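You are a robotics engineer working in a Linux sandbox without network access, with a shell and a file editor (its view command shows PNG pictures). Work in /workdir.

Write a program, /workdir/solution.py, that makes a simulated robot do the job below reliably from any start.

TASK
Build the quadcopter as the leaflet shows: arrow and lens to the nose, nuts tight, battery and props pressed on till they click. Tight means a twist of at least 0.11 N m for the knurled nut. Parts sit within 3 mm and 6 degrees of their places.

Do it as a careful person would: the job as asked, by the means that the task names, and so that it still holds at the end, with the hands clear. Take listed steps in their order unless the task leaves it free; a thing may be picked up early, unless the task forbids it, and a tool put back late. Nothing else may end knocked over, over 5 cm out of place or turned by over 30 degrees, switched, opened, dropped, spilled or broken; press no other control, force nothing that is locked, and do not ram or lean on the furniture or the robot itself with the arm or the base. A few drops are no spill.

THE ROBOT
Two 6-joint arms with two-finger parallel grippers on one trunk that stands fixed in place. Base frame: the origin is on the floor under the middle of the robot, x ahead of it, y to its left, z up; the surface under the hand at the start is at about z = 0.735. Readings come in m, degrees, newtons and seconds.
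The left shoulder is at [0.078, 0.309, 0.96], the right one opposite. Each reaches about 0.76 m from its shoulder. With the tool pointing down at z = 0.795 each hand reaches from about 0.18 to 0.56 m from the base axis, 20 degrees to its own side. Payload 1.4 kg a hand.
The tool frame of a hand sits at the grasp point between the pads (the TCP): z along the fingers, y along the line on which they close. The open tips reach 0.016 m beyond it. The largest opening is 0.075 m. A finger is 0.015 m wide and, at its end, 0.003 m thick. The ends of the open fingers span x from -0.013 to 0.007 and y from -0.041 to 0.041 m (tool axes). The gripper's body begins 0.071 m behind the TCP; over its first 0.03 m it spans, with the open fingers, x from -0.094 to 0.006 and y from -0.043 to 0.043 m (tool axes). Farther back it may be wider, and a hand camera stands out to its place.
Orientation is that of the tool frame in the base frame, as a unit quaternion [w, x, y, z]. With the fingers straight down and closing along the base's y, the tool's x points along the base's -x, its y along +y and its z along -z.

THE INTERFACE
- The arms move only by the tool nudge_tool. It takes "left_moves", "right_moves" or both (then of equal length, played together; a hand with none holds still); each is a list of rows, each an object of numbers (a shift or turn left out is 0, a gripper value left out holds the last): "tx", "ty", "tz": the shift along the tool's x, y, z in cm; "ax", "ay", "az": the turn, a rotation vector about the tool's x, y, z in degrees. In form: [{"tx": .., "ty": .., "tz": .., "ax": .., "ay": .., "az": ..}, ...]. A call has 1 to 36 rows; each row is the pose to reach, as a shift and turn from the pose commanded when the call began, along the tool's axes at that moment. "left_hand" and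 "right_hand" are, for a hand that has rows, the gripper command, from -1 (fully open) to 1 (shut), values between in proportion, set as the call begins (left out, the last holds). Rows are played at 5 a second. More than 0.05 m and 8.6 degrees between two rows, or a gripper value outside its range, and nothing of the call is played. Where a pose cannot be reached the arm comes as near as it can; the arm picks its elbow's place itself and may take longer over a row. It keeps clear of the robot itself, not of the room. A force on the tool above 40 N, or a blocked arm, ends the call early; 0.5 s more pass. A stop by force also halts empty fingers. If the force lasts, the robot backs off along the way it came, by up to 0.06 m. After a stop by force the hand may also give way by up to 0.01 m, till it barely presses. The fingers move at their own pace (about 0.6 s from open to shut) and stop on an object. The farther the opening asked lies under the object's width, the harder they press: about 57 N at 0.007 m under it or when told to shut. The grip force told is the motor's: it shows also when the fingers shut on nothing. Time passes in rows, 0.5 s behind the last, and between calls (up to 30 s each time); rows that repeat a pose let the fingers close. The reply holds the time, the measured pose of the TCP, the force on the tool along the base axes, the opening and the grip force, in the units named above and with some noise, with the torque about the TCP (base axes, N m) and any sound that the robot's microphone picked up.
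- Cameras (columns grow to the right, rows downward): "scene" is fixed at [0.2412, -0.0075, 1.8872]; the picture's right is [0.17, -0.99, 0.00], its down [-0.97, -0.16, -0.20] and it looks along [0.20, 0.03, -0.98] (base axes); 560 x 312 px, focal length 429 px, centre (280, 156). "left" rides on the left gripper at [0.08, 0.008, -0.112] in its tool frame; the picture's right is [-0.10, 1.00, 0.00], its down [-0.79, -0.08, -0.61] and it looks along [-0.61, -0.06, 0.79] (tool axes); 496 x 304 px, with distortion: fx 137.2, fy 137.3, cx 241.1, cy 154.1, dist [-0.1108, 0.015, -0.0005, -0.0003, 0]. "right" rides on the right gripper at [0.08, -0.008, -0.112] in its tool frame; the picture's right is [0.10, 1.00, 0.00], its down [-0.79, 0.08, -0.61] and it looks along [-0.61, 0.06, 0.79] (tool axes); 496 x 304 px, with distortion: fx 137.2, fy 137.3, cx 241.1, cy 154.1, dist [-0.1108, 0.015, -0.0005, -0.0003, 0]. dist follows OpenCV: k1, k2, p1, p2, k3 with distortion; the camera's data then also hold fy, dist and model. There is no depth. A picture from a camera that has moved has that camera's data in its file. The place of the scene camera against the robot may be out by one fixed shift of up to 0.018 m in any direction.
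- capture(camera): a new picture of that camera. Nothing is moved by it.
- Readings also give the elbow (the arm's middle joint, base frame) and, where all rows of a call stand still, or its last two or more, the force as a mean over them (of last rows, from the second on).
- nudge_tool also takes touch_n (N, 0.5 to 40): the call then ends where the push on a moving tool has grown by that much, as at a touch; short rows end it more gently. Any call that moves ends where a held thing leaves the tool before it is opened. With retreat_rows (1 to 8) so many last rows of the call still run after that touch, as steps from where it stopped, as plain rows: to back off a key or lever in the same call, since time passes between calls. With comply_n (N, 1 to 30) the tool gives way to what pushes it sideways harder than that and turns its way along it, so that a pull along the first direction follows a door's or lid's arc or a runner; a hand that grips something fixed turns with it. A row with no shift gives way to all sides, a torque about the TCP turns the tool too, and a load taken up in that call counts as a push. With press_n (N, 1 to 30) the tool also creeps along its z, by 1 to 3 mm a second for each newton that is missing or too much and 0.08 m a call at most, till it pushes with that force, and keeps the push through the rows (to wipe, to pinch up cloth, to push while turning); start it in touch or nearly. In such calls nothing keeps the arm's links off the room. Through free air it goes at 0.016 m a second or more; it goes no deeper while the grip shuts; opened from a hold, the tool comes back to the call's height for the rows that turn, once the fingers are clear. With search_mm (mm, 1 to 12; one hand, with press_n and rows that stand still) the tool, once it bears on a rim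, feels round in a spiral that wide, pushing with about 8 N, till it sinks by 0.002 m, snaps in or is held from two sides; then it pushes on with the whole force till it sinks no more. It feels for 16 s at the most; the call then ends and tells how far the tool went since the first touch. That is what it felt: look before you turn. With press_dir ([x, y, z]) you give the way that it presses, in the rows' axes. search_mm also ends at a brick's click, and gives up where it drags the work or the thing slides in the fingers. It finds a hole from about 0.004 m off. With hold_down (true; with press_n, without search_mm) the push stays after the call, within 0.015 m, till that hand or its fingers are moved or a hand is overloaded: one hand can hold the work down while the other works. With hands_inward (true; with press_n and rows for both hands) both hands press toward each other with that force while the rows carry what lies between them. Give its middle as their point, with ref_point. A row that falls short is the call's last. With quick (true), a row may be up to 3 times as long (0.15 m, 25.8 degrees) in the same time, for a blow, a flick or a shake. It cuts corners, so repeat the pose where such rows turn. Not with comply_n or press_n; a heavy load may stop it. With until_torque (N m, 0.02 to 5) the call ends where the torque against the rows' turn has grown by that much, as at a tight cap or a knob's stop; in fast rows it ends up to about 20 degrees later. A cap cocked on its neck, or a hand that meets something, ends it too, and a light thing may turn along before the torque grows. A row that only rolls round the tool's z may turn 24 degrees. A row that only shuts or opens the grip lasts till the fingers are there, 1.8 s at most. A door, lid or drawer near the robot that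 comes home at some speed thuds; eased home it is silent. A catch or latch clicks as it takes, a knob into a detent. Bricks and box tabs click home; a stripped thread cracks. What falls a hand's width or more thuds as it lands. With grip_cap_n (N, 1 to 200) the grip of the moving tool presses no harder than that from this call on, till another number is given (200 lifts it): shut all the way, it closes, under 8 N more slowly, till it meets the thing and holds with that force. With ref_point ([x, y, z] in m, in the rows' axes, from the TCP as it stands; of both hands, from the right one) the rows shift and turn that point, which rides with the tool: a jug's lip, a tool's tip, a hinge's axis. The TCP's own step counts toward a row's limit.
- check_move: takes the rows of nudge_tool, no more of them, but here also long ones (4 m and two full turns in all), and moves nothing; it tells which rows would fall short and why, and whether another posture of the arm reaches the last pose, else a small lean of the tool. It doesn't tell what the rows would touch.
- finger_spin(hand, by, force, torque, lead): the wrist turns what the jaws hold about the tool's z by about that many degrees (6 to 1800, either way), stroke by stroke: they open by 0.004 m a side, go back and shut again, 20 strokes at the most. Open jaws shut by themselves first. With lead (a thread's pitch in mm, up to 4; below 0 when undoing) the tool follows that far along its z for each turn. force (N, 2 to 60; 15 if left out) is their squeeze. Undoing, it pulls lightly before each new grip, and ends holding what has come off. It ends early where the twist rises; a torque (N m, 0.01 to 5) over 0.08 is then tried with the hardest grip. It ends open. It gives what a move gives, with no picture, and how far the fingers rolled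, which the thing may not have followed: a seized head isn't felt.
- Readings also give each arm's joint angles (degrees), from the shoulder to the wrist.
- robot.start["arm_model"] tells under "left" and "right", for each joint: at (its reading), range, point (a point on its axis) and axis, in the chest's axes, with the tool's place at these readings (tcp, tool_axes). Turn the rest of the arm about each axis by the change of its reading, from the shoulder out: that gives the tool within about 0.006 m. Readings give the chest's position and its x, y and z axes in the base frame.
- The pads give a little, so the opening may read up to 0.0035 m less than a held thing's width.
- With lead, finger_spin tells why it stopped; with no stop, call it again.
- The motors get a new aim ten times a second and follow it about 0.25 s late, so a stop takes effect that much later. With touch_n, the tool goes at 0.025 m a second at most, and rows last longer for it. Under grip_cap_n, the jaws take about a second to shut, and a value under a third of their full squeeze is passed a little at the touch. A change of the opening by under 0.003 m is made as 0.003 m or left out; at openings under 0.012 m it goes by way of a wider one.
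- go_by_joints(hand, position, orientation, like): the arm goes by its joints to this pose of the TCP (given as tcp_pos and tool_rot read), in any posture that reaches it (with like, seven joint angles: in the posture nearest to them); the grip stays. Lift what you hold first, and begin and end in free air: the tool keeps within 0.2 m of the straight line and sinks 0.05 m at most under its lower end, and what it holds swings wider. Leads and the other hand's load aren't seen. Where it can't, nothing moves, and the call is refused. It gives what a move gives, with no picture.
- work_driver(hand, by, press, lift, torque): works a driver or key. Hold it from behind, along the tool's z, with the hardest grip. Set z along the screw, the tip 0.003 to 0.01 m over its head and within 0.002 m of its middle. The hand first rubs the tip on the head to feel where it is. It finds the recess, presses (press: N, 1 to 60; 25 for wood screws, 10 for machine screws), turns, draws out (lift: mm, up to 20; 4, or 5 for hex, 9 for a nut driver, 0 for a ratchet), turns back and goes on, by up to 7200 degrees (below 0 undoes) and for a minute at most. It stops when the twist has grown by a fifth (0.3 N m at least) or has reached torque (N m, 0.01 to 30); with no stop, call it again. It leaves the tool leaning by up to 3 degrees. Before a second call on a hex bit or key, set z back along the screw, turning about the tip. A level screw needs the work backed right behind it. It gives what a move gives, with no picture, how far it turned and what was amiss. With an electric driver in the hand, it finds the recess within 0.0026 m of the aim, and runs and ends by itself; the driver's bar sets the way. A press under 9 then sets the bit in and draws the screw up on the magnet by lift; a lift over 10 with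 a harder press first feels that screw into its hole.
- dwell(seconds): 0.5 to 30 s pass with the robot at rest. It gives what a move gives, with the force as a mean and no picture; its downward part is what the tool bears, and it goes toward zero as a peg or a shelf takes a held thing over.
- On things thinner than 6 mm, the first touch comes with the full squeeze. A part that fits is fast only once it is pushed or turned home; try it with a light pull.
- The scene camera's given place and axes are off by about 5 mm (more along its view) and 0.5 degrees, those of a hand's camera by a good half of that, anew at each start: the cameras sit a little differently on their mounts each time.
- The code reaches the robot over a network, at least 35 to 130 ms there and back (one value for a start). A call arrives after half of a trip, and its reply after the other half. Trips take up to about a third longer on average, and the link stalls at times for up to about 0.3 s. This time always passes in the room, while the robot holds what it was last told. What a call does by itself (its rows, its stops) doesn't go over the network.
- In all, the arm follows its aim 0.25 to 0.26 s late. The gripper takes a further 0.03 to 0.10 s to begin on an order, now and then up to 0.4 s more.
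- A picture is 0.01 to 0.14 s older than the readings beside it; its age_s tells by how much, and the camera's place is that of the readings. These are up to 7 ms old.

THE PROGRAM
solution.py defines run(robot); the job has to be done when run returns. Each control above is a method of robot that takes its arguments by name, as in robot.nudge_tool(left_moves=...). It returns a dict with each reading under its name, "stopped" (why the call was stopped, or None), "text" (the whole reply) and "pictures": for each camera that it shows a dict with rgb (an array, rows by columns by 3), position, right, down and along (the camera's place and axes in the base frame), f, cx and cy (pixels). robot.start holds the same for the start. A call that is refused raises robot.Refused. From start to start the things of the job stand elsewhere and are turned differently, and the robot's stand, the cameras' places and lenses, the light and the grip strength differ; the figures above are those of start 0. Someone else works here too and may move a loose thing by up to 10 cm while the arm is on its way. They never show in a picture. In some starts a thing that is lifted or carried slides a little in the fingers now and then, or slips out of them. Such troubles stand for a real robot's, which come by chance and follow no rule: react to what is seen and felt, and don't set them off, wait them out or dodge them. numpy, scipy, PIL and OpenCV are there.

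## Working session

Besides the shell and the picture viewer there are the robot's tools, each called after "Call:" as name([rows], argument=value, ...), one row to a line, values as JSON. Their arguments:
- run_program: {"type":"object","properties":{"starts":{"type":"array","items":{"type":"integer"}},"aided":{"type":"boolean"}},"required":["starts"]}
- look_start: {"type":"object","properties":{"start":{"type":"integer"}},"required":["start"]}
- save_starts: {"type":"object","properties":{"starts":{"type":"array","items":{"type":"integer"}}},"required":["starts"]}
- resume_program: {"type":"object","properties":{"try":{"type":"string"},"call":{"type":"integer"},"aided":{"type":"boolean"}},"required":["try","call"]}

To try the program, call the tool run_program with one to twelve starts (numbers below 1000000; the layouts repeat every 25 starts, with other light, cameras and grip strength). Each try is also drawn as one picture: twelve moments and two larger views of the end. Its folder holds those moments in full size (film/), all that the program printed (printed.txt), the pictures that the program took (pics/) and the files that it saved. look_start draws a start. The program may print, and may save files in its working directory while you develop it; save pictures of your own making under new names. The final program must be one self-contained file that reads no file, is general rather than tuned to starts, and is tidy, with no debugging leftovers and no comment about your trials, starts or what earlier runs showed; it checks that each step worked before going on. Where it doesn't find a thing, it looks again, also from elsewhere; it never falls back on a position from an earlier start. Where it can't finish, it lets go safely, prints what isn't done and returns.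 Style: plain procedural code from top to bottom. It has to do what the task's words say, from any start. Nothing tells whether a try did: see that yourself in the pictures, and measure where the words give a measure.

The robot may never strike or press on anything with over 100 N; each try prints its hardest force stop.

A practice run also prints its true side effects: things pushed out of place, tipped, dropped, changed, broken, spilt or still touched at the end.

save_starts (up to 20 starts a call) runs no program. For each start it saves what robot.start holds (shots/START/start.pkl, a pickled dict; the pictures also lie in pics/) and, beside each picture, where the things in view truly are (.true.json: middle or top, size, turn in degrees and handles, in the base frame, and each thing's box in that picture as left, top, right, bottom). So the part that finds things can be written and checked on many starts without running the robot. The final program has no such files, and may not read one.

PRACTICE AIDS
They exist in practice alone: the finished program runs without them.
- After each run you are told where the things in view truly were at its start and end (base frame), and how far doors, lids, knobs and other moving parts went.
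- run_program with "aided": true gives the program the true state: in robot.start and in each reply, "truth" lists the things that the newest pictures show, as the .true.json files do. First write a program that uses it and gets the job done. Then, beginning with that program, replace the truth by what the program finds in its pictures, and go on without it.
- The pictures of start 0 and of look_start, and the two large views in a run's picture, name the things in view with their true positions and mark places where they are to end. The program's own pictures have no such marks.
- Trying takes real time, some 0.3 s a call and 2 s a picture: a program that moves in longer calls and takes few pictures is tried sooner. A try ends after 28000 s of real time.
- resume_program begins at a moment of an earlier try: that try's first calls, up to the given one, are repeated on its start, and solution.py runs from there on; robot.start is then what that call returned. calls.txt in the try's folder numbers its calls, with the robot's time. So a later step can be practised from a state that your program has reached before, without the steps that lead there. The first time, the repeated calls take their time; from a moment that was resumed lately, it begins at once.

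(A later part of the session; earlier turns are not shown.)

```bash
cd /workdir && tail -n2 runs/029_*/out.txt && python3 odd.py "" $(ls runs | grep '^029_') | head -100
```

```text
==> runs/029_start163/out.txt <==
[1280] The quadcopter is built.
[1280] real 7251 s cpu 999 s

==> runs/029_start165/out.txt <==
[1327] The quadcopter is built.
[1327] real 7121 s cpu 373 s

==> runs/029_start168/out.txt <==
[1489] The quadcopter is built.
[1489] real 7835 s cpu 566 s

==> runs/029_start169/out.txt <==
[1440] The quadcopter is built.
[1440] real 7837 s cpu 738 s

==> runs/029_start171/out.txt <==
[1338] The quadcopter is built.
[1338] real 8695 s cpu 273 s

==> runs/029_start173/out.txt <==
[1315] Not done: green prop 1.
[1315] real 7591 s cpu 289 s

==> runs/029_start174/out.txt <==
[1045] The quadcopter is built.
[1045] real 5206 s cpu 375 s

==> runs/029_start179/out.txt <==
[1364] The quadcopter is built.
[1364] real 8332 s cpu 333 s

==> runs/029_start182/out.txt <==
[1234] The quadcopter is built.
[1234] real 5971 s cpu 539 s

==> runs/029_start184/out.txt <==
[1229] Not done: green prop 1, orange prop 2.
[1229] real 8331 s cpu 890 s

==> runs/029_start192/out.txt <==
[1319] The quadcopter is built.
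[1319] real 8207 s cpu 484 s

==> runs/029_start220/out.txt <==

[1396] real 9300 s cpu 274 s
== 029_start163
   arm 1@43: |driver r~2 w44 t7/10 |autopilot l~2 w41 t30/30 |r w16 t45/45 D1
   arm 2@163: |l~2 w16 t15/15 |r w16 t15/15 D1
   clamp@204: |r w46 t30/30 |r w46 t30/31 D13
   nut 4@453: |r~3 w12 t1/21 |l~3 w16 t45/31 |l~2 w16 t40/37 ?486(.46 .47 .99 .05 3.2 126) |r w16 t35/35 D1 |r~3 w16 t36/31 ?516(.33 .00 .34 90 6.7 5.8) |r~2 w16 t40/37 ?534(.27 .44 .50 .11 3.0 79) |r w16 t20/20 |r w16 t20/20 ?548(.00 -.16 ) |r w16 t20/20 D2 R(220 10.0 z3.5))
   battery@768: |r w32 t20/20 ?770(.53 .78 .78 .29 .59 .54) D1 P16 T@791[heard: snap] P24
   green prop 1@796: |r w14 t45/45 L.43 |r w14 t45/45 D1 P16 T@817[heard: snap] P24
   orange prop 2@822: |r~3 w20 t3/9 ?836(.81 .29 .30 91 .38 .36) |l~2 w14 t36/55 ?840(.94 .29 .30 90 .48 .59) |r w14 t30/30 D2 P16 T@894[heard: snap] P24
   green prop 2@899: |r~2 w14 t7/59 |r~3 w20 t2/4 |l~2 w14 t52/40 |r w14 t0/0 D2 T@967[heard: snap] P16
   orange prop 1@972: |r~3 w20 t16/29 ?987(.83 .29 .29 89 .42 .46) |l~2 w14 t49/40 |l w14 t10/10 D2 D2 P16 T@1058[heard: snap] P24
   end@1278: The quadcopter is built.
== 029_start165
   arm 2@43: |camera l~2 w20 t40/40 |nut 2 r~2 w16 t10/10 |l w16 t45/45 |l w16 t45/45 D1 S110(.47 (.48 -.79 .24 -.19 -.05 -1.2))
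   arm 3@111: |l~2 w16 t5/5 |r w16 t40/40 D1
   arm 4@184: |l~3 w28 t6/5 |r~2 w28 t41/36 |r w16 t15/15 D1
   battery@648: |r w32 t25/25 D1 P16 T@673[heard: snap] P24
   green prop 2@678: |r~2 w14 t37/36 |l w14 t40/40 D2 D2 P16 P24 T@740[the arm was blocked; the com] P31 T@742[the arm was blocked; the com] P38 T@744[heard: snap] T@744[the arm was blocked; the com] P44
   orange prop 1@750: |r w14 t35/35 D2 P16 P24 P31 T@777[the arm was blocked; the com] P38 T@779[heard: snap] T@779[the arm was blocked; the com] P44
   green prop 1@785: |r~2 w14 t13/49 |r w14 t5/5 D2 D1 P16 P24 P31 T@838[heard: snap] P38
   orange prop 2@843: |r~3 w20 t1/1 ?845(.91 .26 .27 89 .66 2.2) ?858(.89 .27 .27 89 .29 .32) |l~2 w14 t49/40 |l w14 t5/5 D2 P16 T@905[heard: snap] P24
   end@1325: The quadcopter is built.
== 029_start168
   arm 2@79: |nut 3 r~2 w16 t5/5 |r w16 t45/45 D3
   arm 1@132: |r w16 t50/50 D5
   arm 4@204: |l~2 w16 t10/10 |r w16 t10/10 D3
   clamp@255: |r w46 t20/20 ?257(.56 .24 .22 1.0 4.7 1.7) D1
   camera@304: |l~2 w20 t15/15 |r w20 t10/10 D1
   autopilot@347: |r w41 t30/30 D20 |r~2 w41 t31/30 |r w41 t20/20 D1
   nut 2@622: |r w16 t5/5 D20 |r~2 w16 t5/5 |r w16 t5/5 D1 R(225 .00 z2.6))
   nut 4@793: |r w16 t20/20 |r w16 t20/20 D1 R(215 10.0 z1.7))
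   battery@855: |r w32 t20/20 D1 T@877[heard: snap] P16
   green prop 1@882: |r~2 w14 t28/46 ?884(.94 .26 .26 89 .35 2.4) |r~2 w14 t38/24 |l w14 t35/35 D2 P16 T@939[heard: snap] P24
   orange prop 2@944: |r~3 w20 t6/4 ?948(.76 .19 .19 91 .61 2.5) ?960(.76 .16 .16 90 .16 .16) |r~2 w14 t30/46 ?962(.89 .17 .17 90 .26 .29) |r w14 t25/25 slid@985 |r w14 t25/19 D2 D2 D2 D2 slid@1069 D2 D2 |r~2 w14 t21/20 |r w14 t25/25 D1 P16 P24 T@1144[heard: snap] P31
   green prop 2@1149: |r~2 w14 t26/36 ?1151(.94 .29 .29 89 .30 .48) |r w14 t5/5 D1 P16 T@1186[heard: snap] P24
   orange prop 1@1191: |r~2 w14 t42/24 ?1193(.92 .26 .26 91 .85 1.3) |l w14 t5/5 D2 P16 T@1228[heard: snap] P24
   end@1487: The quadcopter is built.
== 029_start169
   arm 1@43: |driver r~2 w44 t5/5 |r w16 t45/45 slid@109 D10 D2
   arm 4@137: |l~2 w16 t5/5 |r w16 t40/40 D1
   arm 2@212: |l~2 w16 t10/10 |r w16 t15/15 D1
   clamp@251: |r w46 t30/30 ?253(.61 .27 .24 3.5 4.0 4.1) |r w46 t30/30 D13
   camera@341: |l~2 w20 t29/30 |r w20 t15/15 D1
   nut 4@510: |r w16 t35/35 slid@519 |r~2 w16 t35/58 ?524(.48 .27 .79 .62 9.0 80) |r w16 t35/35 D1 R(105 40 z2.0))
   nut 3@660: |l~2 w16 t6/60 ?664(.51 .21 .58 .16 13.5 156) |l~3 w16 t5/60 |l~2 w16 t6/60 |r w16 t10/10 ?673(.24 .42 .61 90 8.5 103) |l~2 w16 t6/60 ?677(.34 .31 .45 90 14.3 179) |l~2 w16 t6/60 |r w16 t25/25 D1 R(150 20.0 z.42))
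   battery@763: |r w32 t25/25 ?765(.42 .77 .74 .45 1.2 2.9) |r w32 t25/25 ?771(.52 .77 .76 .42 .20 .68) D1 T@791[heard: snap] P16
   green prop 1@796: |r~3 w20 t4/6 |r~2 w14 t34/55 |l w14 t45/45 D2 T@857[heard: snap] P16
   orange prop 2@862: |r~2 w14 t49/40 |r w14 t35/35 D2 P16 P24 T@915[heard: snap] T@915[the arm was blocked; the com] P31
   green prop 2@921: |r~3 w20 t1/1 |l~2 w14 t51/40 |r w14 t0/0 D2 P16 T@977[heard: snap] P24
   orange prop 1@982: |r~3 w20 t6/4 ?996(.83 .27 .27 91 .14 .24) |l~2 w14 t41/50 ?1000(.90 .24 .24 91 .35 .57) ?1012(.82 .20 .20 1.1 .56 179) |l w14 t15/15 D1 T@1030[heard: snap] P16
   end@1438: The quadcopter is built.
== 029_start171
   arm 1@43: |deck r~2 w44 t40/40 |nut 2 l~2 w16 t30/30 |l~2 w16 t0/0 |r w16 t50/50 ?94(.35 .38 .35 1.6 11.0 8.6) |r w16 t50/50 D1
   arm 4@128: |l~2 w28 t45/45 |r w28 t55/55 D1
   arm 3@204: |l~2 w16 t50/50 ?218(.31 .02 .31 1.3 174 147) |r w16 t35/35 D1
   camera@301: |l w20 t50/50 |l w20 t50/50 D2
   autopilot@334: |l~2 w41 t45/50 L.44 |l~2 w41 t45/50 |r w41 t45/45 D2
   battery@772: |r w32 t55/55 slid@785 slid@796 slid@798 slid@809 slid@811 D1 T@822[heard: snap] P16
   green prop 2@827: |r~3 w14 t51/40 |r~2 w14 t25/25 |l w14 t63/63 L.00 |l~2 w14 t63/63 |l w14 t62/63 L.00 |l~2 w14 t63/63 |l w14 t62/63 L.00 |l w14 t63/63 D2 D2 P16 T@932[heard: snap] T@932[the arm was blocked; the com] P24
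   orange prop 2@938: |r w14 t50/51 D1 P16 T@959[heard: snap] P24
   green prop 1@964: |r w14 t20/20 D2 D2 T@1014[heard: snap] P16
   orange prop 1@1019: |r w14 t30/31 D2 T@1060[heard: snap] P16
   end@1336: The quadcopter is built.
== 029_start173
   arm 2@43: |autopilot r~2 w41 t45/45 |l~2 w16 t0/0 |r w16 t50/50 D2
   arm 3@104: |l~2 w16 t0/0 |l w16 t50/50 D1
   arm 1@142: |l~2 w28 t35/35 |l w16 t35/35 D1
   arm 4@185: |l~2 w16 t15/15 |r w16 t25/25 T@209[the held thing left the tool] LOST@210 |r w16 t20/20 D1
   driver@275: |l~2 w44 t25/30 |r w44 t35/35 D1
   camera@317: |l~2502 w31 t50/50 |l~2 w34 t51/50 |r w20 t25/25 D6
   deck@407: |r~2 w28 t20/20 |r w44 t35/35 ?424(.36 .53 .53 .52 .52 .64) |r w44 t35/35 ?430(.36 .51 .51 .85 1.0 .87) |r w44 t35/35 ?436(.36 .50 .51 .78 1.1 .84) D1
   nut 2@616: |r w16 t45/45 slid@625 |r w16 t45/56 D1 R(90 50 z3.4))
   nut 4@704: |r w16 t30/30 ?706(.43 .33 .30 90 10.3 109) |r w16 t35/35 ?712(.48 -.02 -.02 90 13.7 103) |r w16 t35/35 ?718(.47 -.03 ) D5 R(105 30 z.53))
   battery@813: |r w32 t35/35 D1 T@838[heard: snap] P16
   green prop 1@843: |r~2 w14 t30/46 |l w14 t55/55 D1 P16 T@882[heard: snap] T@882[the arm was blocked; the com] P24
   orange prop 2@888: |r~2 w14 t33/55 ?892(.89 .21 .21 91 .38 2.4) |r w14 t45/46 D2 T@923[heard: snap] P16
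   green prop 2@928: |r~2 w14 t47/45 |r w14 t10/10 D2 P16 P24 T@967[heard: snap] P31
   orange prop 1@972: |r w14 t25/25 D2 P16 T@995[heard: snap] P24
   end@1313: Not done: green prop 1.
== 029_start174
   arm 1@43: |l~2 w16 t10/10 |r w16 t35/35 D1
   arm 3@143: |l~2 w16 t5/5 ?145(.53 .72 .72 .30 .26 .27) |l w16 t10/10 D1
   camera@235: |l~2 w20 t10/10 T@246[the held thing left the tool] LOST@247 |l~2 w31 t15/15 |l w20 t15/15 D1
   autopilot@288: |l~2 w41 t20/20 |r w41 t20/20 D1
   battery@610: |r w32 t20/20 ?614(.10 -.28 ) |r w32 t15/15 T@628[the held thing left the tool] LOST@629 |r w32 t15/15 D1 T@657[heard: snap] P16
   green prop 2@662: |r~2 w14 t41/36 |l w14 t30/30 D2 P16 T@706[heard: snap] P24
   orange prop 2@711: |r w14 t25/25 D1 P16 P24 T@737[heard: snap] P31
   green prop 1@742: |r w14 t1/0 D1 P16 P24 T@763[heard: snap] P31
   orange prop 1@768: |r~2 w14 t34/46 ?770(.78 .14 .14 115 9.0 179) LOST@776 |r~2 w14 t9/54 |r~2 w14 t8/54 |r~2 w14 t8/54 |r~2 w14 t8/54 |l w14 t0/0 T@835[the held thing left the tool] LOST@836 |l w14 t0/0 D2 P16 T@861[heard: snap] P24
   end@1043: The quadcopter is built.
== 029_start179
   arm 1@41: |deck r~2 w28 t35/35 |nut 1 r~2 w16 t20/20 |nut 2 l~2 w16 t15/15 |l w16 t45/45 D1
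   arm 2@112: |l~2 w16 t5/5 |r w16 t50/50 D1
   arm 3@156: |l~2 w28 t25/25 ?160(.10 -.30 .17 91 178 137) |l~2 w16 t35/35 |l w16 t25/25 D1
   arm 4@205: |l~2 w16 t0/0 |r w16 t35/35 D3
   clamp@255: |l w13 t30/30 ?259(.76 .28 .30 1.9 7.4 2.3) D3 P6
   camera@325: |l~2 w31 t45/45 |l w20 t30/30 D1
   battery@754: |r w32 t45/45 slid@769 D1 P16 P24 T@782[the arm was blocked; the com] P31 T@784[the arm was blocked; the com] P38 T@786[the arm was blocked; the com] P44 |r~2 w32 t48/49 |l w32 t35/35 D1 P16 T@820[heard: snap] P24
   green prop 1@825: |r~2 w14 t0/0 |l w14 t45/45 D2 T@865[heard: snap] P16
   orange prop 2@870: |r~2 w14 t50/40 |r w14 t50/50 D2 P16 T@908[the arm was blocked; the com] P24 T@910[heard: snap] T@910[the arm was blocked; the com] P31
   green prop 2@916: |r~2 w14 t40/36 |r w14 t20/20 D2 D2 D2 P16 P24 T@984[heard: snap] P31
```

```bash
cd /workdir && wc -l runs/029_start184/out.txt && grep -n -i -E "frame has moved|pressed|thud|TEXT|fit |Not done|slip|fell" runs/029_start184/out.txt | tail -80
```

```text
640 runs/029_start184/out.txt
123:[312]   pressed 6 6 (-0.48 0.87 3.7 0.04 0.19 0.90) (-1.7 -1.6 2.3) 12.7
236:[521] TEXT stopped in row 20 (right hand): the held thing left the tool; the commanded pose is now the measured one
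249:[539] TEXT stopped in row 28 (right hand): the torque grew by the amount asked; the commanded pose is now the measured one
254:[545] TEXT stopped in row 4 (right hand): the torque grew by the amount asked; the commanded pose is now the measured one
309:[615] TEXT stopped in row 10 (right hand): the torque grew by the amount asked; the commanded pose is now the measured one
314:[621] TEXT stopped in row 6 (right hand): the torque grew by the amount asked; the commanded pose is now the measured one
377:[699] TEXT stopped in row 22 (right hand): the torque grew by the amount asked; the commanded pose is now the measured one
382:[705] TEXT stopped in row 10 (right hand): the torque grew by the amount asked; the commanded pose is now the measured one
462:[861] TEXT stopped in row 18 (left hand): the torque grew by the amount asked; the commanded pose is now the measured one
467:[867] TEXT stopped in row 4 (left hand): the torque grew by the amount asked; the commanded pose is now the measured one
488:[915]   pressed 16 16 (-0.20 0.60 0.59 -0.15 -0.09 -0.06) (-0.01 -1.0 1.7) 31
489:[916] TEXT heard: snap
490:[916]   pressed 24 24 (-0.02 0.66 -0.58 -0.00 0.08 -0.04) (0.95 -0.08 2.9) 31
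522:[975]   pressed 16 16 (-1.7 1.5 0.97 0.20 0.87 0.32) (-3.1 1.1 1.3) 13.9
523:[976]   pressed 24 21 (-1.8 0.60 1.0 0.03 0.62 0.28) (-3.5 2.0 3.4) 13.9
524:[977] TEXT heard: snap
525:[977] TEXT stopped in row 7 (left hand): the arm was blocked; the commanded pose is now the measured one
527:[978]   pressed 31 21 (-4.8 4.4 0.00 0.08 0.90 1.1) (0.47 -0.39 2.3) 13.9
621:[1138]   pressed 16 16 (0.29 0.14 0.46 -0.06 0.17 -0.27) (1.9 1.5 1.5) 13.6
622:[1139]   pressed 24 22 (-0.22 -0.39 0.47 0.11 -0.09 -0.20) (1.1 0.83 0.72) 13.6
623:[1140] TEXT stopped in row 7 (right hand): the arm was blocked; the commanded pose is now the measured one
625:[1141]   pressed 31 22 (-2.0 0.28 -0.02 0.20 -0.17 -0.17) (0.88 0.32 0.92) 13.6
626:[1142] TEXT stopped in row 7 (right hand): the arm was blocked; the commanded pose is now the measured one
628:[1143] TEXT heard: thud, thud
629:[1143]   pressed 38 22 (-4.4 -0.99 0.22 0.43 -0.20 -0.34) (0.95 0.32 2.2) 13.6
630:[1144] TEXT heard: snap
631:[1144] TEXT stopped in row 7 (right hand): the arm was blocked; the commanded pose is now the measured one
633:[1145]   pressed 44 22 (-15.2 -5.0 -1.5 0.15 0.65 0.02) (3.3 1.4 3.1) 13.6
634:[1149] the frame has moved (919 0.38 41) (872 0.52 35) (-0.64 0.58 0.40 0.81 0.99 1.9)
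639:[1229] Not done: green prop 1, orange prop 2.
```

```bash
cd /workdir && sed -n 505,535p runs/029_start184/out.txt | cut -c1-260; echo ......; sed -n 605,640p runs/029_start184/out.txt | cut -c1-260; echo; echo ===173; grep -n "green prop 1" runs/029_start173/out.txt | cut -c1-220; tail -12 runs/029_start173/out.txt | cut -c1-260
```

```text
[953]   dipped (0.31 -0.38 0.46 -0.33 0.07 -0.03) (1.5 -0.47 0.03)
[954]   dipped (1.6 -1.0 -0.12 -0.49 -0.18 -0.11) (-2.2 0.65 2.1)
[955]     rub 1.4 1.3 -1.2 0.55 (-2.3 1.4 3.4)
[956]     rub -3.5 1.4 -1.6 0.58 (-1.5 0.17 5.0)
[957]     rub 1.7 1.7 -1.2 0.71 (-2.5 2.0 2.9)
[958]     rub -4.4 2.0 -1.4 0.71 (-4.1 -0.19 3.6)
[959]     rub 1.5 2.5 -1.2 0.85 (-3.6 1.4 2.0)
[960]     rub -7.2 2.7 -1.3 0.69 (-0.76 -0.12 3.3)
[961]     rub 6.3 3.4 -1.2 0.58 (-0.39 1.5 2.9)
[962]     rub -3.5 3.8 -1.3 0.62 (-1.3 0.07 3.0)
[963]     rub 3.3 4.7 -1.3 0.67 (-1.8 2.4 3.9)
[967] over (13.0 0.44 0.10) (897 0.64 2.5) (-0.09 -1.3 26 -0.16 -0.08 -0.04) (21 62 60 8.5 93 4.6)
[969]  seen (16.2 0.71 3.1) (934 0.60 5.4) (-0.00 0.00)
[971]   tuned 2 (0.00 0.21 0.13) (2.0 -0.42 7.8 0.61 0.09 -0.08)
[972]   dipped (-2.9 1.4 -0.96 0.79 0.55 -0.17) (-1.2 0.57 -0.82)
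[973]   dipped (-2.5 1.6 -4.7 0.79 0.56 -0.07) (0.60 0.01 0.21)
[974]    down (-1.7 0.41 2.1 0.47 0.35 0.12) (-1.3 1.1 0.98)
[975]   pressed 16 16 (-1.7 1.5 0.97 0.20 0.87 0.32) (-3.1 1.1 1.3) 13.9
[976]   pressed 24 21 (-1.8 0.60 1.0 0.03 0.62 0.28) (-3.5 2.0 3.4) 13.9
[977] TEXT heard: snap
[977] TEXT stopped in row 7 (left hand): the arm was blocked; the commanded pose is now the measured one
[977] cut short: stopped in row 7 (left hand): the arm was blocked; the commanded pose is now the measured one
[978]   pressed 31 21 (-4.8 4.4 0.00 0.08 0.90 1.1) (0.47 -0.39 2.3) 13.9
[983] MARK orange prop 1 t=2977 real=7541
[983] PLAN orange prop 1 right (95 -95) 1 4.3 14.4 45 46
[987] there? 87 0.72 0.26 ((0.26 0.52 (1.8 180)))
[990] down (0.99 1.5 0.03 0.02 -0.19 0.18) (-1.0 -0.42 0.98) (4.9 35 118 30 138 94)
[994] lifted (32 0.54 1.4) 13.9 (0.70 0.64)
[996] over (31 0.89 0.43) (933 0.87 9.3) (-2.8 2.1 25 0.47 0.35 -0.42) (18.8 57 66 8.6 93 -0.38)
[998]  seen (31 0.90 0.39) (903 0.83 11.6) (0.00 0.00)
[1000]   tuned 2 (0.48 0.13 0.14) (1.9 0.98 9.2 -0.07 -0.60 -0.11)
......
[1105]     rub 2.7 -2.3 -1.6 0.48 (0.74 -0.59 3.9)
[1106]     rub -2.2 -2.9 -1.8 0.59 (-3.1 -0.27 3.5)
[1107]     rub 3.1 -2.4 -1.8 0.65 (-3.1 -2.7 3.2)
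[1108]     rub -3.1 -1.1 -2.7 0.71 (-1.1 0.87 1.9)
[1109]     rub 3.2 -0.10 -3.1 0.77 (-0.70 -2.0 2.6)
[1111] PLAN orange prop 1 right False 2 6.6 14.4 46 45
[1116] there? 90 0.96 0.64 ((0.65 0.29 (0.24 180)))
[1116] PLAN orange prop 1 right (95 -95) 1 5.8 14.4 45 46
[1118] there? 104 0.96 0.67 ((0.68 1.1 (0.13 1.0)))
[1121] down (-0.10 -0.19 -0.95 0.04 -0.01 -0.06) (0.39 -0.39 1.1) (3.9 51 88 8.7 56 -49)
[1125] lifted (79 0.97 0.50) 13.6 (1.5 0.16)
[1127] over (58 0.94 1.1) (933 0.88 3.3) (3.0 3.1 30 0.21 -0.62 0.11) (18.8 57 63 10.7 93 -1.5)
[1129]  seen (64 0.97 0.58) (902 0.82 3.4) (0.00 0.00)
[1135]   tuned 6 (0.52 0.20 0.15) (2.8 1.4 9.9 -0.01 -0.65 -0.10)
[1136]   dipped (-0.31 -0.07 -2.0 -0.26 0.32 -0.13) (1.3 0.33 0.02)
[1137]   dipped (-0.77 0.77 -6.6 -0.32 0.51 -0.03) (-1.5 0.36 1.2)
[1138]   pressed 16 16 (0.29 0.14 0.46 -0.06 0.17 -0.27) (1.9 1.5 1.5) 13.6
[1139]   pressed 24 22 (-0.22 -0.39 0.47 0.11 -0.09 -0.20) (1.1 0.83 0.72) 13.6
[1140] TEXT stopped in row 7 (right hand): the arm was blocked; the commanded pose is now the measured one
[1140] cut short: stopped in row 7 (right hand): the arm was blocked; the commanded pose is now the measured one
[1141]   pressed 31 22 (-2.0 0.28 -0.02 0.20 -0.17 -0.17) (0.88 0.32 0.92) 13.6
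[1142] TEXT stopped in row 7 (right hand): the arm was blocked; the commanded pose is now the measured one
[1142] cut short: stopped in row 7 (right hand): the arm was blocked; the commanded pose is now the measured one
[1143] TEXT heard: thud, thud
[1143]   pressed 38 22 (-4.4 -0.99 0.22 0.43 -0.20 -0.34) (0.95 0.32 2.2) 13.6
[1144] TEXT heard: snap
[1144] TEXT stopped in row 7 (right hand): the arm was blocked; the commanded pose is now the measured one
[1144] cut short: stopped in row 7 (right hand): the arm was blocked; the commanded pose is now the measured one
[1145]   pressed 44 22 (-15.2 -5.0 -1.5 0.15 0.65 0.02) (3.3 1.4 3.1) 13.6
[1149] the frame has moved (919 0.38 41) (872 0.52 35) (-0.64 0.58 0.40 0.81 0.99 1.9)
[1150] MARK green prop 1 t=3280 real=8193
[1150] PLAN green prop 1 right False 2 2.8 14.4 20.0 20.0
[1152] there? 91 0.43 -0.14 ((-0.10 0.11 (5.3 8.4)))
[1227] MARK end t=3440 real=8328
[1229] Not done: green prop 1, orange prop 2.
[1229] real 8331 s cpu 890 s

===173
477:[843] MARK green prop 1 t=2408 real=5661
478:[843] PLAN green prop 1 right False 2 8.3 14.4 30 46
485:[860] PLAN green prop 1 left (95 95) 1 6.0 14.4 55 55
553:[1006] SQUARE green prop 1 -5.1 frame -1.9 room -10.0
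620:[1229] SQUARE green prop 1 -5.1 frame -2.8 room -9.1
640:[1298] SQUARE green prop 1 -5.2 frame -2.9 room -8.9
645:[1315] Not done: green prop 1.
[1278]   square orange prop 1 -1.7 1.7 frame -3.1 force 7.5 (-95 97 46)
[1281]   square orange prop 1 -1.6 1.6 frame -3.1 force 8.2 (-95 98 46)
[1287] SQUARE orange prop 1 -1.6 frame -2.8 room 19.9
[1291] SQUARE orange prop 2 -1.2 frame -2.8 room 1.1
[1292] MARK check t=3237 real=7553
[1298] SQUARE green prop 1 -5.2 frame -2.9 room -8.9
[1304] SQUARE green prop 2 -0.30 frame -2.7 room 24
[1308] SQUARE orange prop 1 -1.5 frame -2.7 room 19.9
[1312] SQUARE orange prop 2 -1.3 frame -2.7 room 1.0
[1313] MARK end t=3287 real=7587
[1315] Not done: green prop 1.
[1315] real 7591 s cpu 289 s
```

```bash
cd /workdir && cat src/n_fix.py src/o_job.py
```

```text
def press(name, forces):
    """Pushes a held part straight down and eases off again, harder each time, till it clicks.

    The shoulder cannot keep up the harder pushes, so their peak is brief. A part that stays out of line is spared them.
    """
    hand, clicks = THINGS[name]['hand'], WORLD['clicks']
    arm, leeway = ARMS[hand], 0.008
    for force in forces:
        between = (readings_for(hand, goal_of(name) @ inverse(THINGS[name]['T'])) + arm['q']) / 2 + SLACK
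        lead = pushing(slopes_at(hand, carry(tool_pose(hand), PAD[None])[0]))
        steady = min(force, 9.5 / lead[1])
        pushes = np.r_[np.linspace(0, steady, 5)[1:], force, force, np.linspace(steady, 0, 4)]
        play(hand, between + np.outer(pushes, lead), quick=True)
        miss = twist_between(goal_of(name), place_of(name))
        dbg('  pressed', force, steady, miss * TW, felt_force(hand), arm['opening'] / MM)
        if WORLD['clicks'] > clicks or np.hypot(*miss[:2]) > leeway or miss[2] > 0.006 or not is_held(name):
            break
        leeway = 0.0035 if np.hypot(*miss[:2]) > 0.0035 else 0.008
    play(hand, [arm['q'] + SLACK] * 2)


# ---------------------------------------------------------------- screwing a nut down

NUT_WIDTH, NUT_GAP, NUT_TRAVEL = 0.0165, 0.024, 2000
WRIST_DELAY = np.array([0, 0, 0, .44, .44, .44])


def arc_poses(name, arc, angles):
    """Tool poses on an arc round a nut's stud."""
    return pose(goal_of(name)[:3, 3], turn(2, angles)) @ arc['grasp']


def arc_angle(arc):
    return heading((tool_pose(arc['hand']) @ inverse(arc['grasp']))[:3, 0])


def arc_miss(name, arc):
    """How far the tool is off its arc: toward the stud, sideways and upward."""
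    return (inverse(pose(goal_of(name)[:3, 3], turn(2, arc_angle(arc)))) @ tool_pose(arc['hand']) - arc['grasp'])[:3, 3]


def best_arc(name, failed):
    """A hand, its grasp on a nut, and the angles between which it best swings round the stud clockwise.

    Arcs that begin like one that has failed are put last.
    """
    maps, angles, options = terrain([name]), np.arange(180, -181, -5.0), []
    for tilt in range(0, 61, 5):
        R = turn(1, -tilt) @ DOWN
        grasp = pose(-R @ PAD, R)
        grasp = shifted(grasp, (0.0035 - carry(grasp, TIP_CORNERS)[:, 2].min()) * UP)
        tools = arc_poses(name, {'grasp': grasp}, angles)
        free = headroom(maps, tools, NUT_WIDTH, 1) > -0.001
        for hand in SIDE:
            q = readings_for(hand, tools)
            starts = [arc['start'] for arc in failed if arc['hand'] == hand and abs(arc['tilt'] - tilt) < 8]
            for elbow, cost in ((58, 0), (48, 3), (38, 20)):
                good = np.r_[False, free & (spare(q) > 5) & (q[:, 2] > elbow), False]
                for first, end in np.nonzero(np.diff(good))[0].reshape(-1, 2):
                    if end - first > 5:
                        alike = sum(abs(start - angles[first]) < 20 for start in starts)
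                        arc = {'hand': hand, 'tilt': tilt, 'grasp': grasp, 'start': angles[first], 'end': angles[end - 1]}
                        options.append((450 / (end - first - 1) + 0.5 * tilt + cost + 12 * alike, arc))
    return min(options, key=lambda option: option[0], default=(0, None))[1]


def swing(name, arc, to, opening, sweep=0.016, **options):
    """Sets the jaws and swings along the arc to an angle, bearing down a little if they grip; gives the degrees turned.

    The wrist answers later than the shoulder, so it is told earlier, and moves the fingertips by at most the sweep a row.
    """
    hand, before, grips = arc['hand'], arc_angle(arc), opening < NUT_WIDTH
    angles = np.linspace(before, to, 2 + int(abs(to - before) / 4))
    q = np.array([readings_for(hand, T) for T in shifted(arc_poses(name, arc, angles), (not grips) * MM * UP)])
    sweeps = [np.linalg.norm(joint_slopes(hand, a)[:3, 3:] @ (b - a)[3:]) for a, b in zip(q, q[1:])]
    along = np.r_[0, np.cumsum(np.maximum(sweeps, abs(np.diff(angles)) * MM))]
    rows = np.arange(3 + int(along[-1] / sweep))
    speeds = np.r_[0, np.minimum(rows + 1, rows[::-1] + 1).clip(0, 3), 0]
    path = np.array([np.interp(np.cumsum(speeds) / speeds.sum(), along / along[-1], joint) for joint in q.T]).T
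    commands = np.array(commands_along(hand, path)[0])
    commands[1:-1] += WRIST_DELAY * np.gradient(path, axis=0)[1:-1]
    for i, newtons in enumerate(grips * 0.6 * speeds):
        point = carry(tool_at(hand, path[i]), PAD[None])[0]
        commands[i] += newtons * pushing(joint_slopes(hand, path[i], point))
    commands[0] = ARMS[hand]['command']
    play(hand, commands, quick=True, **{hand + '_hand': grip_value(opening)}, **options)
    return before - arc_angle(arc)


def reach_round(name, arc):
    """Puts open jaws round a nut on its stud, at the start of an arc; tells whether they are there."""
    hand, shift = arc['hand'], np.zeros(3)
    for _ in range(4):
        if not travel(hand, above(hand, arc_poses(name, arc, arc['start']), 0.03), **{hand + '_hand': grip_value(NUT_GAP)}):
            continue
        look(hand)
        aim = arc_poses(name, arc, arc['start'])
        descend(hand, shifted(aim, shift), 0.029, 0.001)
        miss = aim[:3, 3] - tool_pose(hand)[:3, 3]
        dbg('round', hand, arc['start'] - arc['end'], 180 - lean(aim), -miss / MM, WORLD['views'][-1]['fits']['board'], ARMS[hand]['q'])
        if abs(miss[2]) < 0.004 and np.hypot(*miss[:2]) < 0.005:
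            return True
        shift = shift + 0.6 * miss.clip(-0.004, 0.004) * [1, 1, 0]
        follow(hand, rising(hand, ARMS[hand]['q'], 0.03 + miss[2], 8))
    return False


def resists(name, arc):
    """Whether a gripped nut holds the wrist back when it is turned on a little."""
    hand = arc['hand']
    swing(name, arc, arc_angle(arc) - 8, 0, 0.004)
    lag = np.linalg.norm((abs(ARMS[hand]['command'] - ARMS[hand]['q']) - ARMS[hand]['friction'])[4:].clip(0))
    dbg('  resists?', lag, ARMS[hand]['command'] - ARMS[hand]['q'], WORLD['reading'][hand + '_ft_torque'], felt_force(hand))
    play(hand, [(ARMS[hand]['command'] + ARMS[hand]['q'] + SLACK) / 2] + [ARMS[hand]['q'] + SLACK] * 2)
    return lag > 1.1


def turn_nut(name, arc):
    """Spins a nut down with a light grip and the last turn with a hard one; stops when it is tight or not met."""
    thing, hand, stops = THINGS[name], arc['hand'], 0
    for _ in range(90):
        if thing['turned'] < NUT_TRAVEL - 300:
            turned = swing(name, arc, arc['end'], NUT_WIDTH - 0.003)
        else:
            turned = swing(name, arc, arc['end'], 0, 0.011, until_torque=0.15)
        stopped = 'torque' in WORLD['stopped']
        report(name, arc, turned)
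        if WORLD['reading'][hand + '_grip_force'] < 4 or ARMS[hand]['opening'] < 0.011:
            return False
        thing['turned'] += turned
        if stopped or arc_angle(arc) > arc['end'] + 10:
            stops = stops + 1 if turned < 30 else 1
            if resists(name, arc) and stops > 1 or stopped and stops > 3:
                return True
            set_jaws(hand, NUT_GAP)
        else:
            stops = 0
        if thing['turned'] > NUT_TRAVEL + 1500:
            return False
        near_start = arc_angle(arc) > arc['start'] - 25
        swing(name, arc, (arc['start'] + arc['end']) / 2 if near_start else arc['start'], NUT_GAP)
        miss = arc_miss(name, arc)
        dbg('  back', miss / MM)
        if not -0.003 < miss[2] < 0.005 or np.hypot(*miss[:2]) > 0.006:
            return False
    return False


def screw_down(name):
    """Screws down a nut that has been set on its stud; tells whether it is tight. One that is not there counts as lost."""
    thing, failed, tight, missed = THINGS[name], [], False, 0
    thing['turned'] = 0
    for _ in range(8):
        arc, before = best_arc(name, failed), thing['turned']
        if arc is None:
            break
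        hand = arc['hand']
        if reach_round(name, arc):
            tight = turn_nut(name, arc)
            missed += thing['turned'] == before
            set_jaws(hand, NUT_GAP)
            follow(hand, rising(hand, ARMS[hand]['q'], 0.035, 8))
        if thing['turned'] < before + 100:
            failed.append(arc)
        jostle(0.7, 1.5)
        put(name, goal_of(name, np.clip(4.5 - thing['turned'] / 450, 0, 4.5)), spreads((1, 1, 1.5), .3))
        share = look(hand)['fits'][name][1]
        dbg('nut seen', share, twist_between(goal_of(name), thing['T']) * TW)
        thing['known'] = missed < 2 or share > 0.4 or thing['turned'] > 360
        if tight or not thing['known'] or thing['turned'] > NUT_TRAVEL + 1500:
            break
    return tight


# ---------------------------------------------------------------- setting the motor arms square

# The frame can turn by so many degrees to either side in its jig.
JIG_PLAY = 2.3


def off_square(name):
    """The level way round the frame at a fitted prop, and how far along it the prop's place on the frame lies."""
    frame, now = THINGS['frame']['T'], goal_of(name)[:3, 3]
    way = unit(np.cross(UP, now - frame[:3, 3]))
    return way, ((frame @ THINGS[name]['seat'])[:3, 3] - now) @ way


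def shove(hand, step, force):
    """Moves gripping jaws by a level step with that much force to spare, bearing down a little, and eases off."""
    arm, tool = ARMS[hand], tool_pose(hand)
    command = commands_along(hand, [readings_for(hand, shifted(tool, step))])[0][0]
    command = command + pushing(slopes_at(hand, carry(tool, PAD[None])[0]), force * unit(step) - 1.5 * UP)
    play(hand, list(np.linspace(arm['command'], command, 4)[1:]) + [command])
    play(hand, [(arm['command'] + arm['q'] + SLACK) / 2] + [arm['q'] + SLACK] * 2)


def swing_motor_arm(name, hand, miss):
    """Shoves a gripped, fitted prop that misses its place on the frame toward it, harder each time that nothing gives.

    The frame turns along till it meets its jig; only then does the motor arm swing.
    """
    jostle(0.3, 0.5)
    look(hand)
    force, side, start = 0.5, np.sign(miss), tool_pose(hand)[:3, 3]
    for _ in range(20):
        (way, seen), before = off_square(name), tool_pose(hand)[:3, 3]
        due = abs(miss) - side * (before - start) @ way
        left = max(side * seen, due)
        dbg('  square', name, seen / MM, left / MM, 'frame', heading(THINGS['frame']['T'][:3, 0]), 'force', force, before / MM)
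        if left < 0.0007 or side * seen < -0.001 or due < -0.012 or force > 8 or ARMS[hand]['opening'] < 0.01:
            break
        free = side * heading(THINGS['frame']['T'][:3, 0]) < JIG_PLAY - 0.6
        shove(hand, side * way * np.clip(left, 0.001, 0.003), force)
        jostle(0.2, 0.8 if free else 0.2)
        loosen_motor_arm(name, 0.4 if free else 0.9)
        look(hand)
        force += 0.7 * (side * (tool_pose(hand)[:3, 3] - before) @ way < 0.0006)


def square_up(name, leeway):
    """Motor arms have play on their studs: measures the one under a fitted prop, and swings it if it is off by more.

    Tells whether it had to be swung.
    """
    thing, (hand, grasp) = THINGS[name], THINGS[name]['hold']
    for attempt in range(3):
        jostle(0.4, 0.8)
        loosen_motor_arm(name, 1)
        look_round(thing['T'][:3, 3] / 2, hand)
        maps, miss = terrain([name]), off_square(name)[1]
        opening = thing['width'] + widest_gap(maps, thing['T'] @ grasp, thing['width'])
        room = headroom(maps, thing['T'] @ grasp, opening, 1, 4)
        dbg('SQUARE', name, miss / MM, 'frame', heading(THINGS['frame']['T'][:3, 0]), 'room', room / MM)
        if abs(miss) < leeway or attempt == 2 or room < -0.004:
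            break
        if travel(hand, above(hand, thing['T'] @ grasp, 0.03), **{hand + '_hand': grip_value(opening)}):
            look(hand)
            if reach_down(hand, thing['T'] @ grasp, 0.027) and grip(hand, thing['width']):
                swing_motor_arm(name, hand, miss)
            open_and_rise(hand, opening, 0.04)
    thing['fast'] = abs(miss) < 0.003
    return attempt > 0


# ---------------------------------------------------------------- the job

def is_seated(name, view):
    """Whether the view shows the part in its seat.

    A plate's upper edge can pass for its lower one, so the seat itself is tried too: it must suit the view no worse.
    """
    thing, share = THINGS[name], view['fits'].get(name, (0, 0, 0))[1]
    miss = twist_between(goal_of(name), thing['T'])
    dbg('seated?', view['fits'].get(name, (0,))[0], share, miss * TW)
    if share > 0.45 and np.linalg.norm(miss[:3]) < 0.0026 and np.linalg.norm(miss[3:]) < np.radians(5):
        return True
    before, spread, least = thing['T'], WORLD['spread'].copy(), max(share, 0.6)
    put(name, goal_of(name), spreads(.4, .5))
    if take_in(view['hand'], view, [name], least)[1] >= least:
        dbg('the seat suits the view', twist_between(goal_of(name), thing['T']) * TW)
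        return True
    thing['T'], WORLD['spread'] = before, spread
    return False


def note_fitted(name, fast=True):
    """Takes a part to be in its seat from now on."""
    thing = THINGS[name]
    carrier = carrier_of(thing['kind'], thing['seat'])
    A = thing_slopes(name) - lever(THINGS[carrier]['T'][:3, 3], thing['T'][:3, 3]) @ thing_slopes(carrier)
    learn(A[:5], twist_between(thing['T'], goal_of(name))[:5], spreads((.4, .4, .3), .5)[:5])
    thing.update(placed=True, fast=fast)


def send_home(name, clicks):
    """Lowers and presses a held part that has entered its seat; tells whether it is to be let go there.

    A nut that passes the start of the thread is upside down.
    """
    thing, kind = THINGS[name], THINGS[name]['kind']
    slide_down(name, 0 if kind in CLIPPED or kind == 'nut' else 4)
    if not is_held(name) or WORLD['clicks'] > clicks and kind in CLIPPED:
        return True
    if not is_in_line(name):
        return False
    height = height_over(name, goal_of(name))
    if kind == 'nut' and height < 0.0012:
        dbg('UPSIDE DOWN', name, height / MM)
        over = thing['T'] @ END_FOR_END
        thing['T'] = over @ pose(R=turn(2, heading(-over[2, :3]) - 90))
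        return False
    if kind in CLIPPED:
        press(name, (16, 24, 31, 38, 44))
        miss = twist_between(goal_of(name), place_of(name))
        return WORLD['clicks'] > clicks or not is_held(name) or np.hypot(*miss[:2]) < 0.003 and miss[2] < 0.0035
    if kind != 'nut' and height > 0.002:
        press(name, (6,))
    return True


def fasten(name):
    """Brings a held part into its seat and makes it fast there; if that works, it is noted as fitted."""
    thing, clicks = THINGS[name], WORLD['clicks']
    kind, hand = thing['kind'], thing['hand']
    if insert(name):
        if not send_home(name, clicks):
            return
    elif thing['hand'] or gap_between(thing['T'], goal_of(name, SEATS[kind][2]))[0] > 12:
        return
    if not is_held(name):
        put(name, goal_of(name, 2), spreads((1, 1, 2), (2, 2, 6)))
    thing['hold'] = hand, inverse(place_of(name)) @ tool_pose(hand)
    let_go(name, hand)
    jostle(0.4, 0.5)
    if kind == 'nut':
        tight = screw_down(name)
        if thing['known']:
            note_fitted(name, tight)
    elif kind in CLIPPED:
        look(hand)
        if WORLD['clicks'] > clicks:
            note_fitted(name)
    elif is_seated(name, look(hand)) or any(is_seated(name, view) for view in look_round(thing['T'][:3, 3], hand)[-1:]):
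        note_fitted(name)


def fit(name, aside=False):
    """Takes a part and fits it to a seat, or only sets it aside; tells whether that has been done."""
    thing, anew, looked_again = THINGS[name], False, False
    for _ in range(20):
        if not thing['known'] and not find_again(name):
            break
        move = plan(name, aside or anew and bool(thing['hand']))
        for skew in (25, -25, 38, -38):
            if move is None and not thing['hand']:
                move = plan(name, True, skew)
        if move is None:
            dbg('NOPLAN', name, thing['hand'])
            if thing['hand']:
                put_down_anywhere(name)
            elif looked_again:
                break
            else:
                thing['known'], looked_again = False, True
            continue
        dbg('PLAN', name, move['hand'], move['seat'] is not None and move['seat'][:2, 3] / MM, move['steps'] + move['skew'] * 100, move['cost'], move['width'] / MM,
              180 - lean(place_of(name) @ move['grasp']), 180 - lean(move['to'] @ move['grasp']))
        anew, thing['seat'] = bool(move['skew']), move['seat']
        if not thing['hand'] and not take(name, move):
            continue
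        if move['seat'] is None:
            set_down(name, move['to'])
            if aside and not thing['hand'] and name not in in_the_way():
                return True
        else:
            fasten(name)
            if thing['placed']:
                return True
            anew = True
            thing.setdefault('failed', []).append((move['grasp'], move['width']))
            thing.setdefault('missed', []).append(move['to'] @ move['grasp'])
    if thing['hand']:
        put_down_anywhere(name)
    return False


def put_down_anywhere(name):
    """Sets a held part down on free ground in whatever attitude lets it fall and topple least."""
    thing, maps, rng = THINGS[name], terrain(), np.random.default_rng(0)
    hand, spots = thing['hand'], free_ground(maps)
    spots = spots[rng.integers(len(spots), size=3000)]
    tools = pose(spots, pointing(hand, spots, *rng.uniform((-20, -100, -60), (55, 100, 60), (3000, 3)).T))
    points = carry(tools @ thing['T'], SKIN[thing['kind']][::3])
    tools = shifted(tools, -points[..., 2].min(1, keepdims=True) * UP)
    fall = (-headroom(maps, tools, thing['width'] + 0.005)).clip(0)
    parts = shifted(tools, fall[:, None] * UP) @ thing['T']
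    costs = fall / 0.003 + lean(parts) / 30 + reach_costs(hand, tools, 0.02) + 10 * np.linalg.norm(spots, axis=1)
    costs[(height_at(maps[8], points) != 0).any(1) | (height_at(FROM_SITE, points) < 16).any(1)] += 100
    set_down(name, parts[costs.argmin()])


def site_distance(name):
    """How many mm a part lies from where the frame and the motor arms come to be."""
    return height_at(FROM_SITE, carry(THINGS[name]['T'], SKIN[THINGS[name]['kind']])).min()


def in_the_way():
    return [name for name, thing in THINGS.items() if thing['known'] and not thing['placed'] and site_distance(name) < 14]


STEPS = ['arm'] * 4 + ['clamp', 'driver', 'camera', 'autopilot', 'deck'] + ['nut'] * 4 + ['battery'] + [
    'green prop', 'orange prop'] * 2


def build():
    """Goes through the leaflet's steps in their order, as long as each one works."""
    for kind in STEPS[sum(thing['placed'] for thing in THINGS.values()) - 1:]:
        names = sorted((name for name, thing in THINGS.items() if thing['kind'] == kind and not thing['placed']),
                       key=site_distance)
        mark(names[0])
        for other in in_the_way() if kind == 'arm' else []:
            if other != names[0]:
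                fit(other, aside=True)
        if not any(fit(name) for name in names):
            return
    for leeway in (0.0015, 0.002, 0.0025):
        mark('check')
        if not any([square_up(name, leeway) for name in THINGS if 'prop' in name]):
            break


def run(robot):
    if not resumed(robot):
        begin_belief(robot.start)
        begin_arms(robot)
        if not find_board():
            print('Not done: the project board was not found, so nothing was built.')
            return
        find_parts(survey())
        dbg('missing', [name for name, thing in THINGS.items() if not thing['known']])
        for name, thing in THINGS.items():
            if not thing['known']:
                find_again(name)
    build()
    mark('end')
    for hand in SIDE:
        travel(hand, PARKED)
    undone = [name for name, thing in THINGS.items() if name != 'frame' and not thing.get('fast')]
    print('Not done: ' + ', '.join(undone) + '.' if undone else 'The quadcopter is built.')
```

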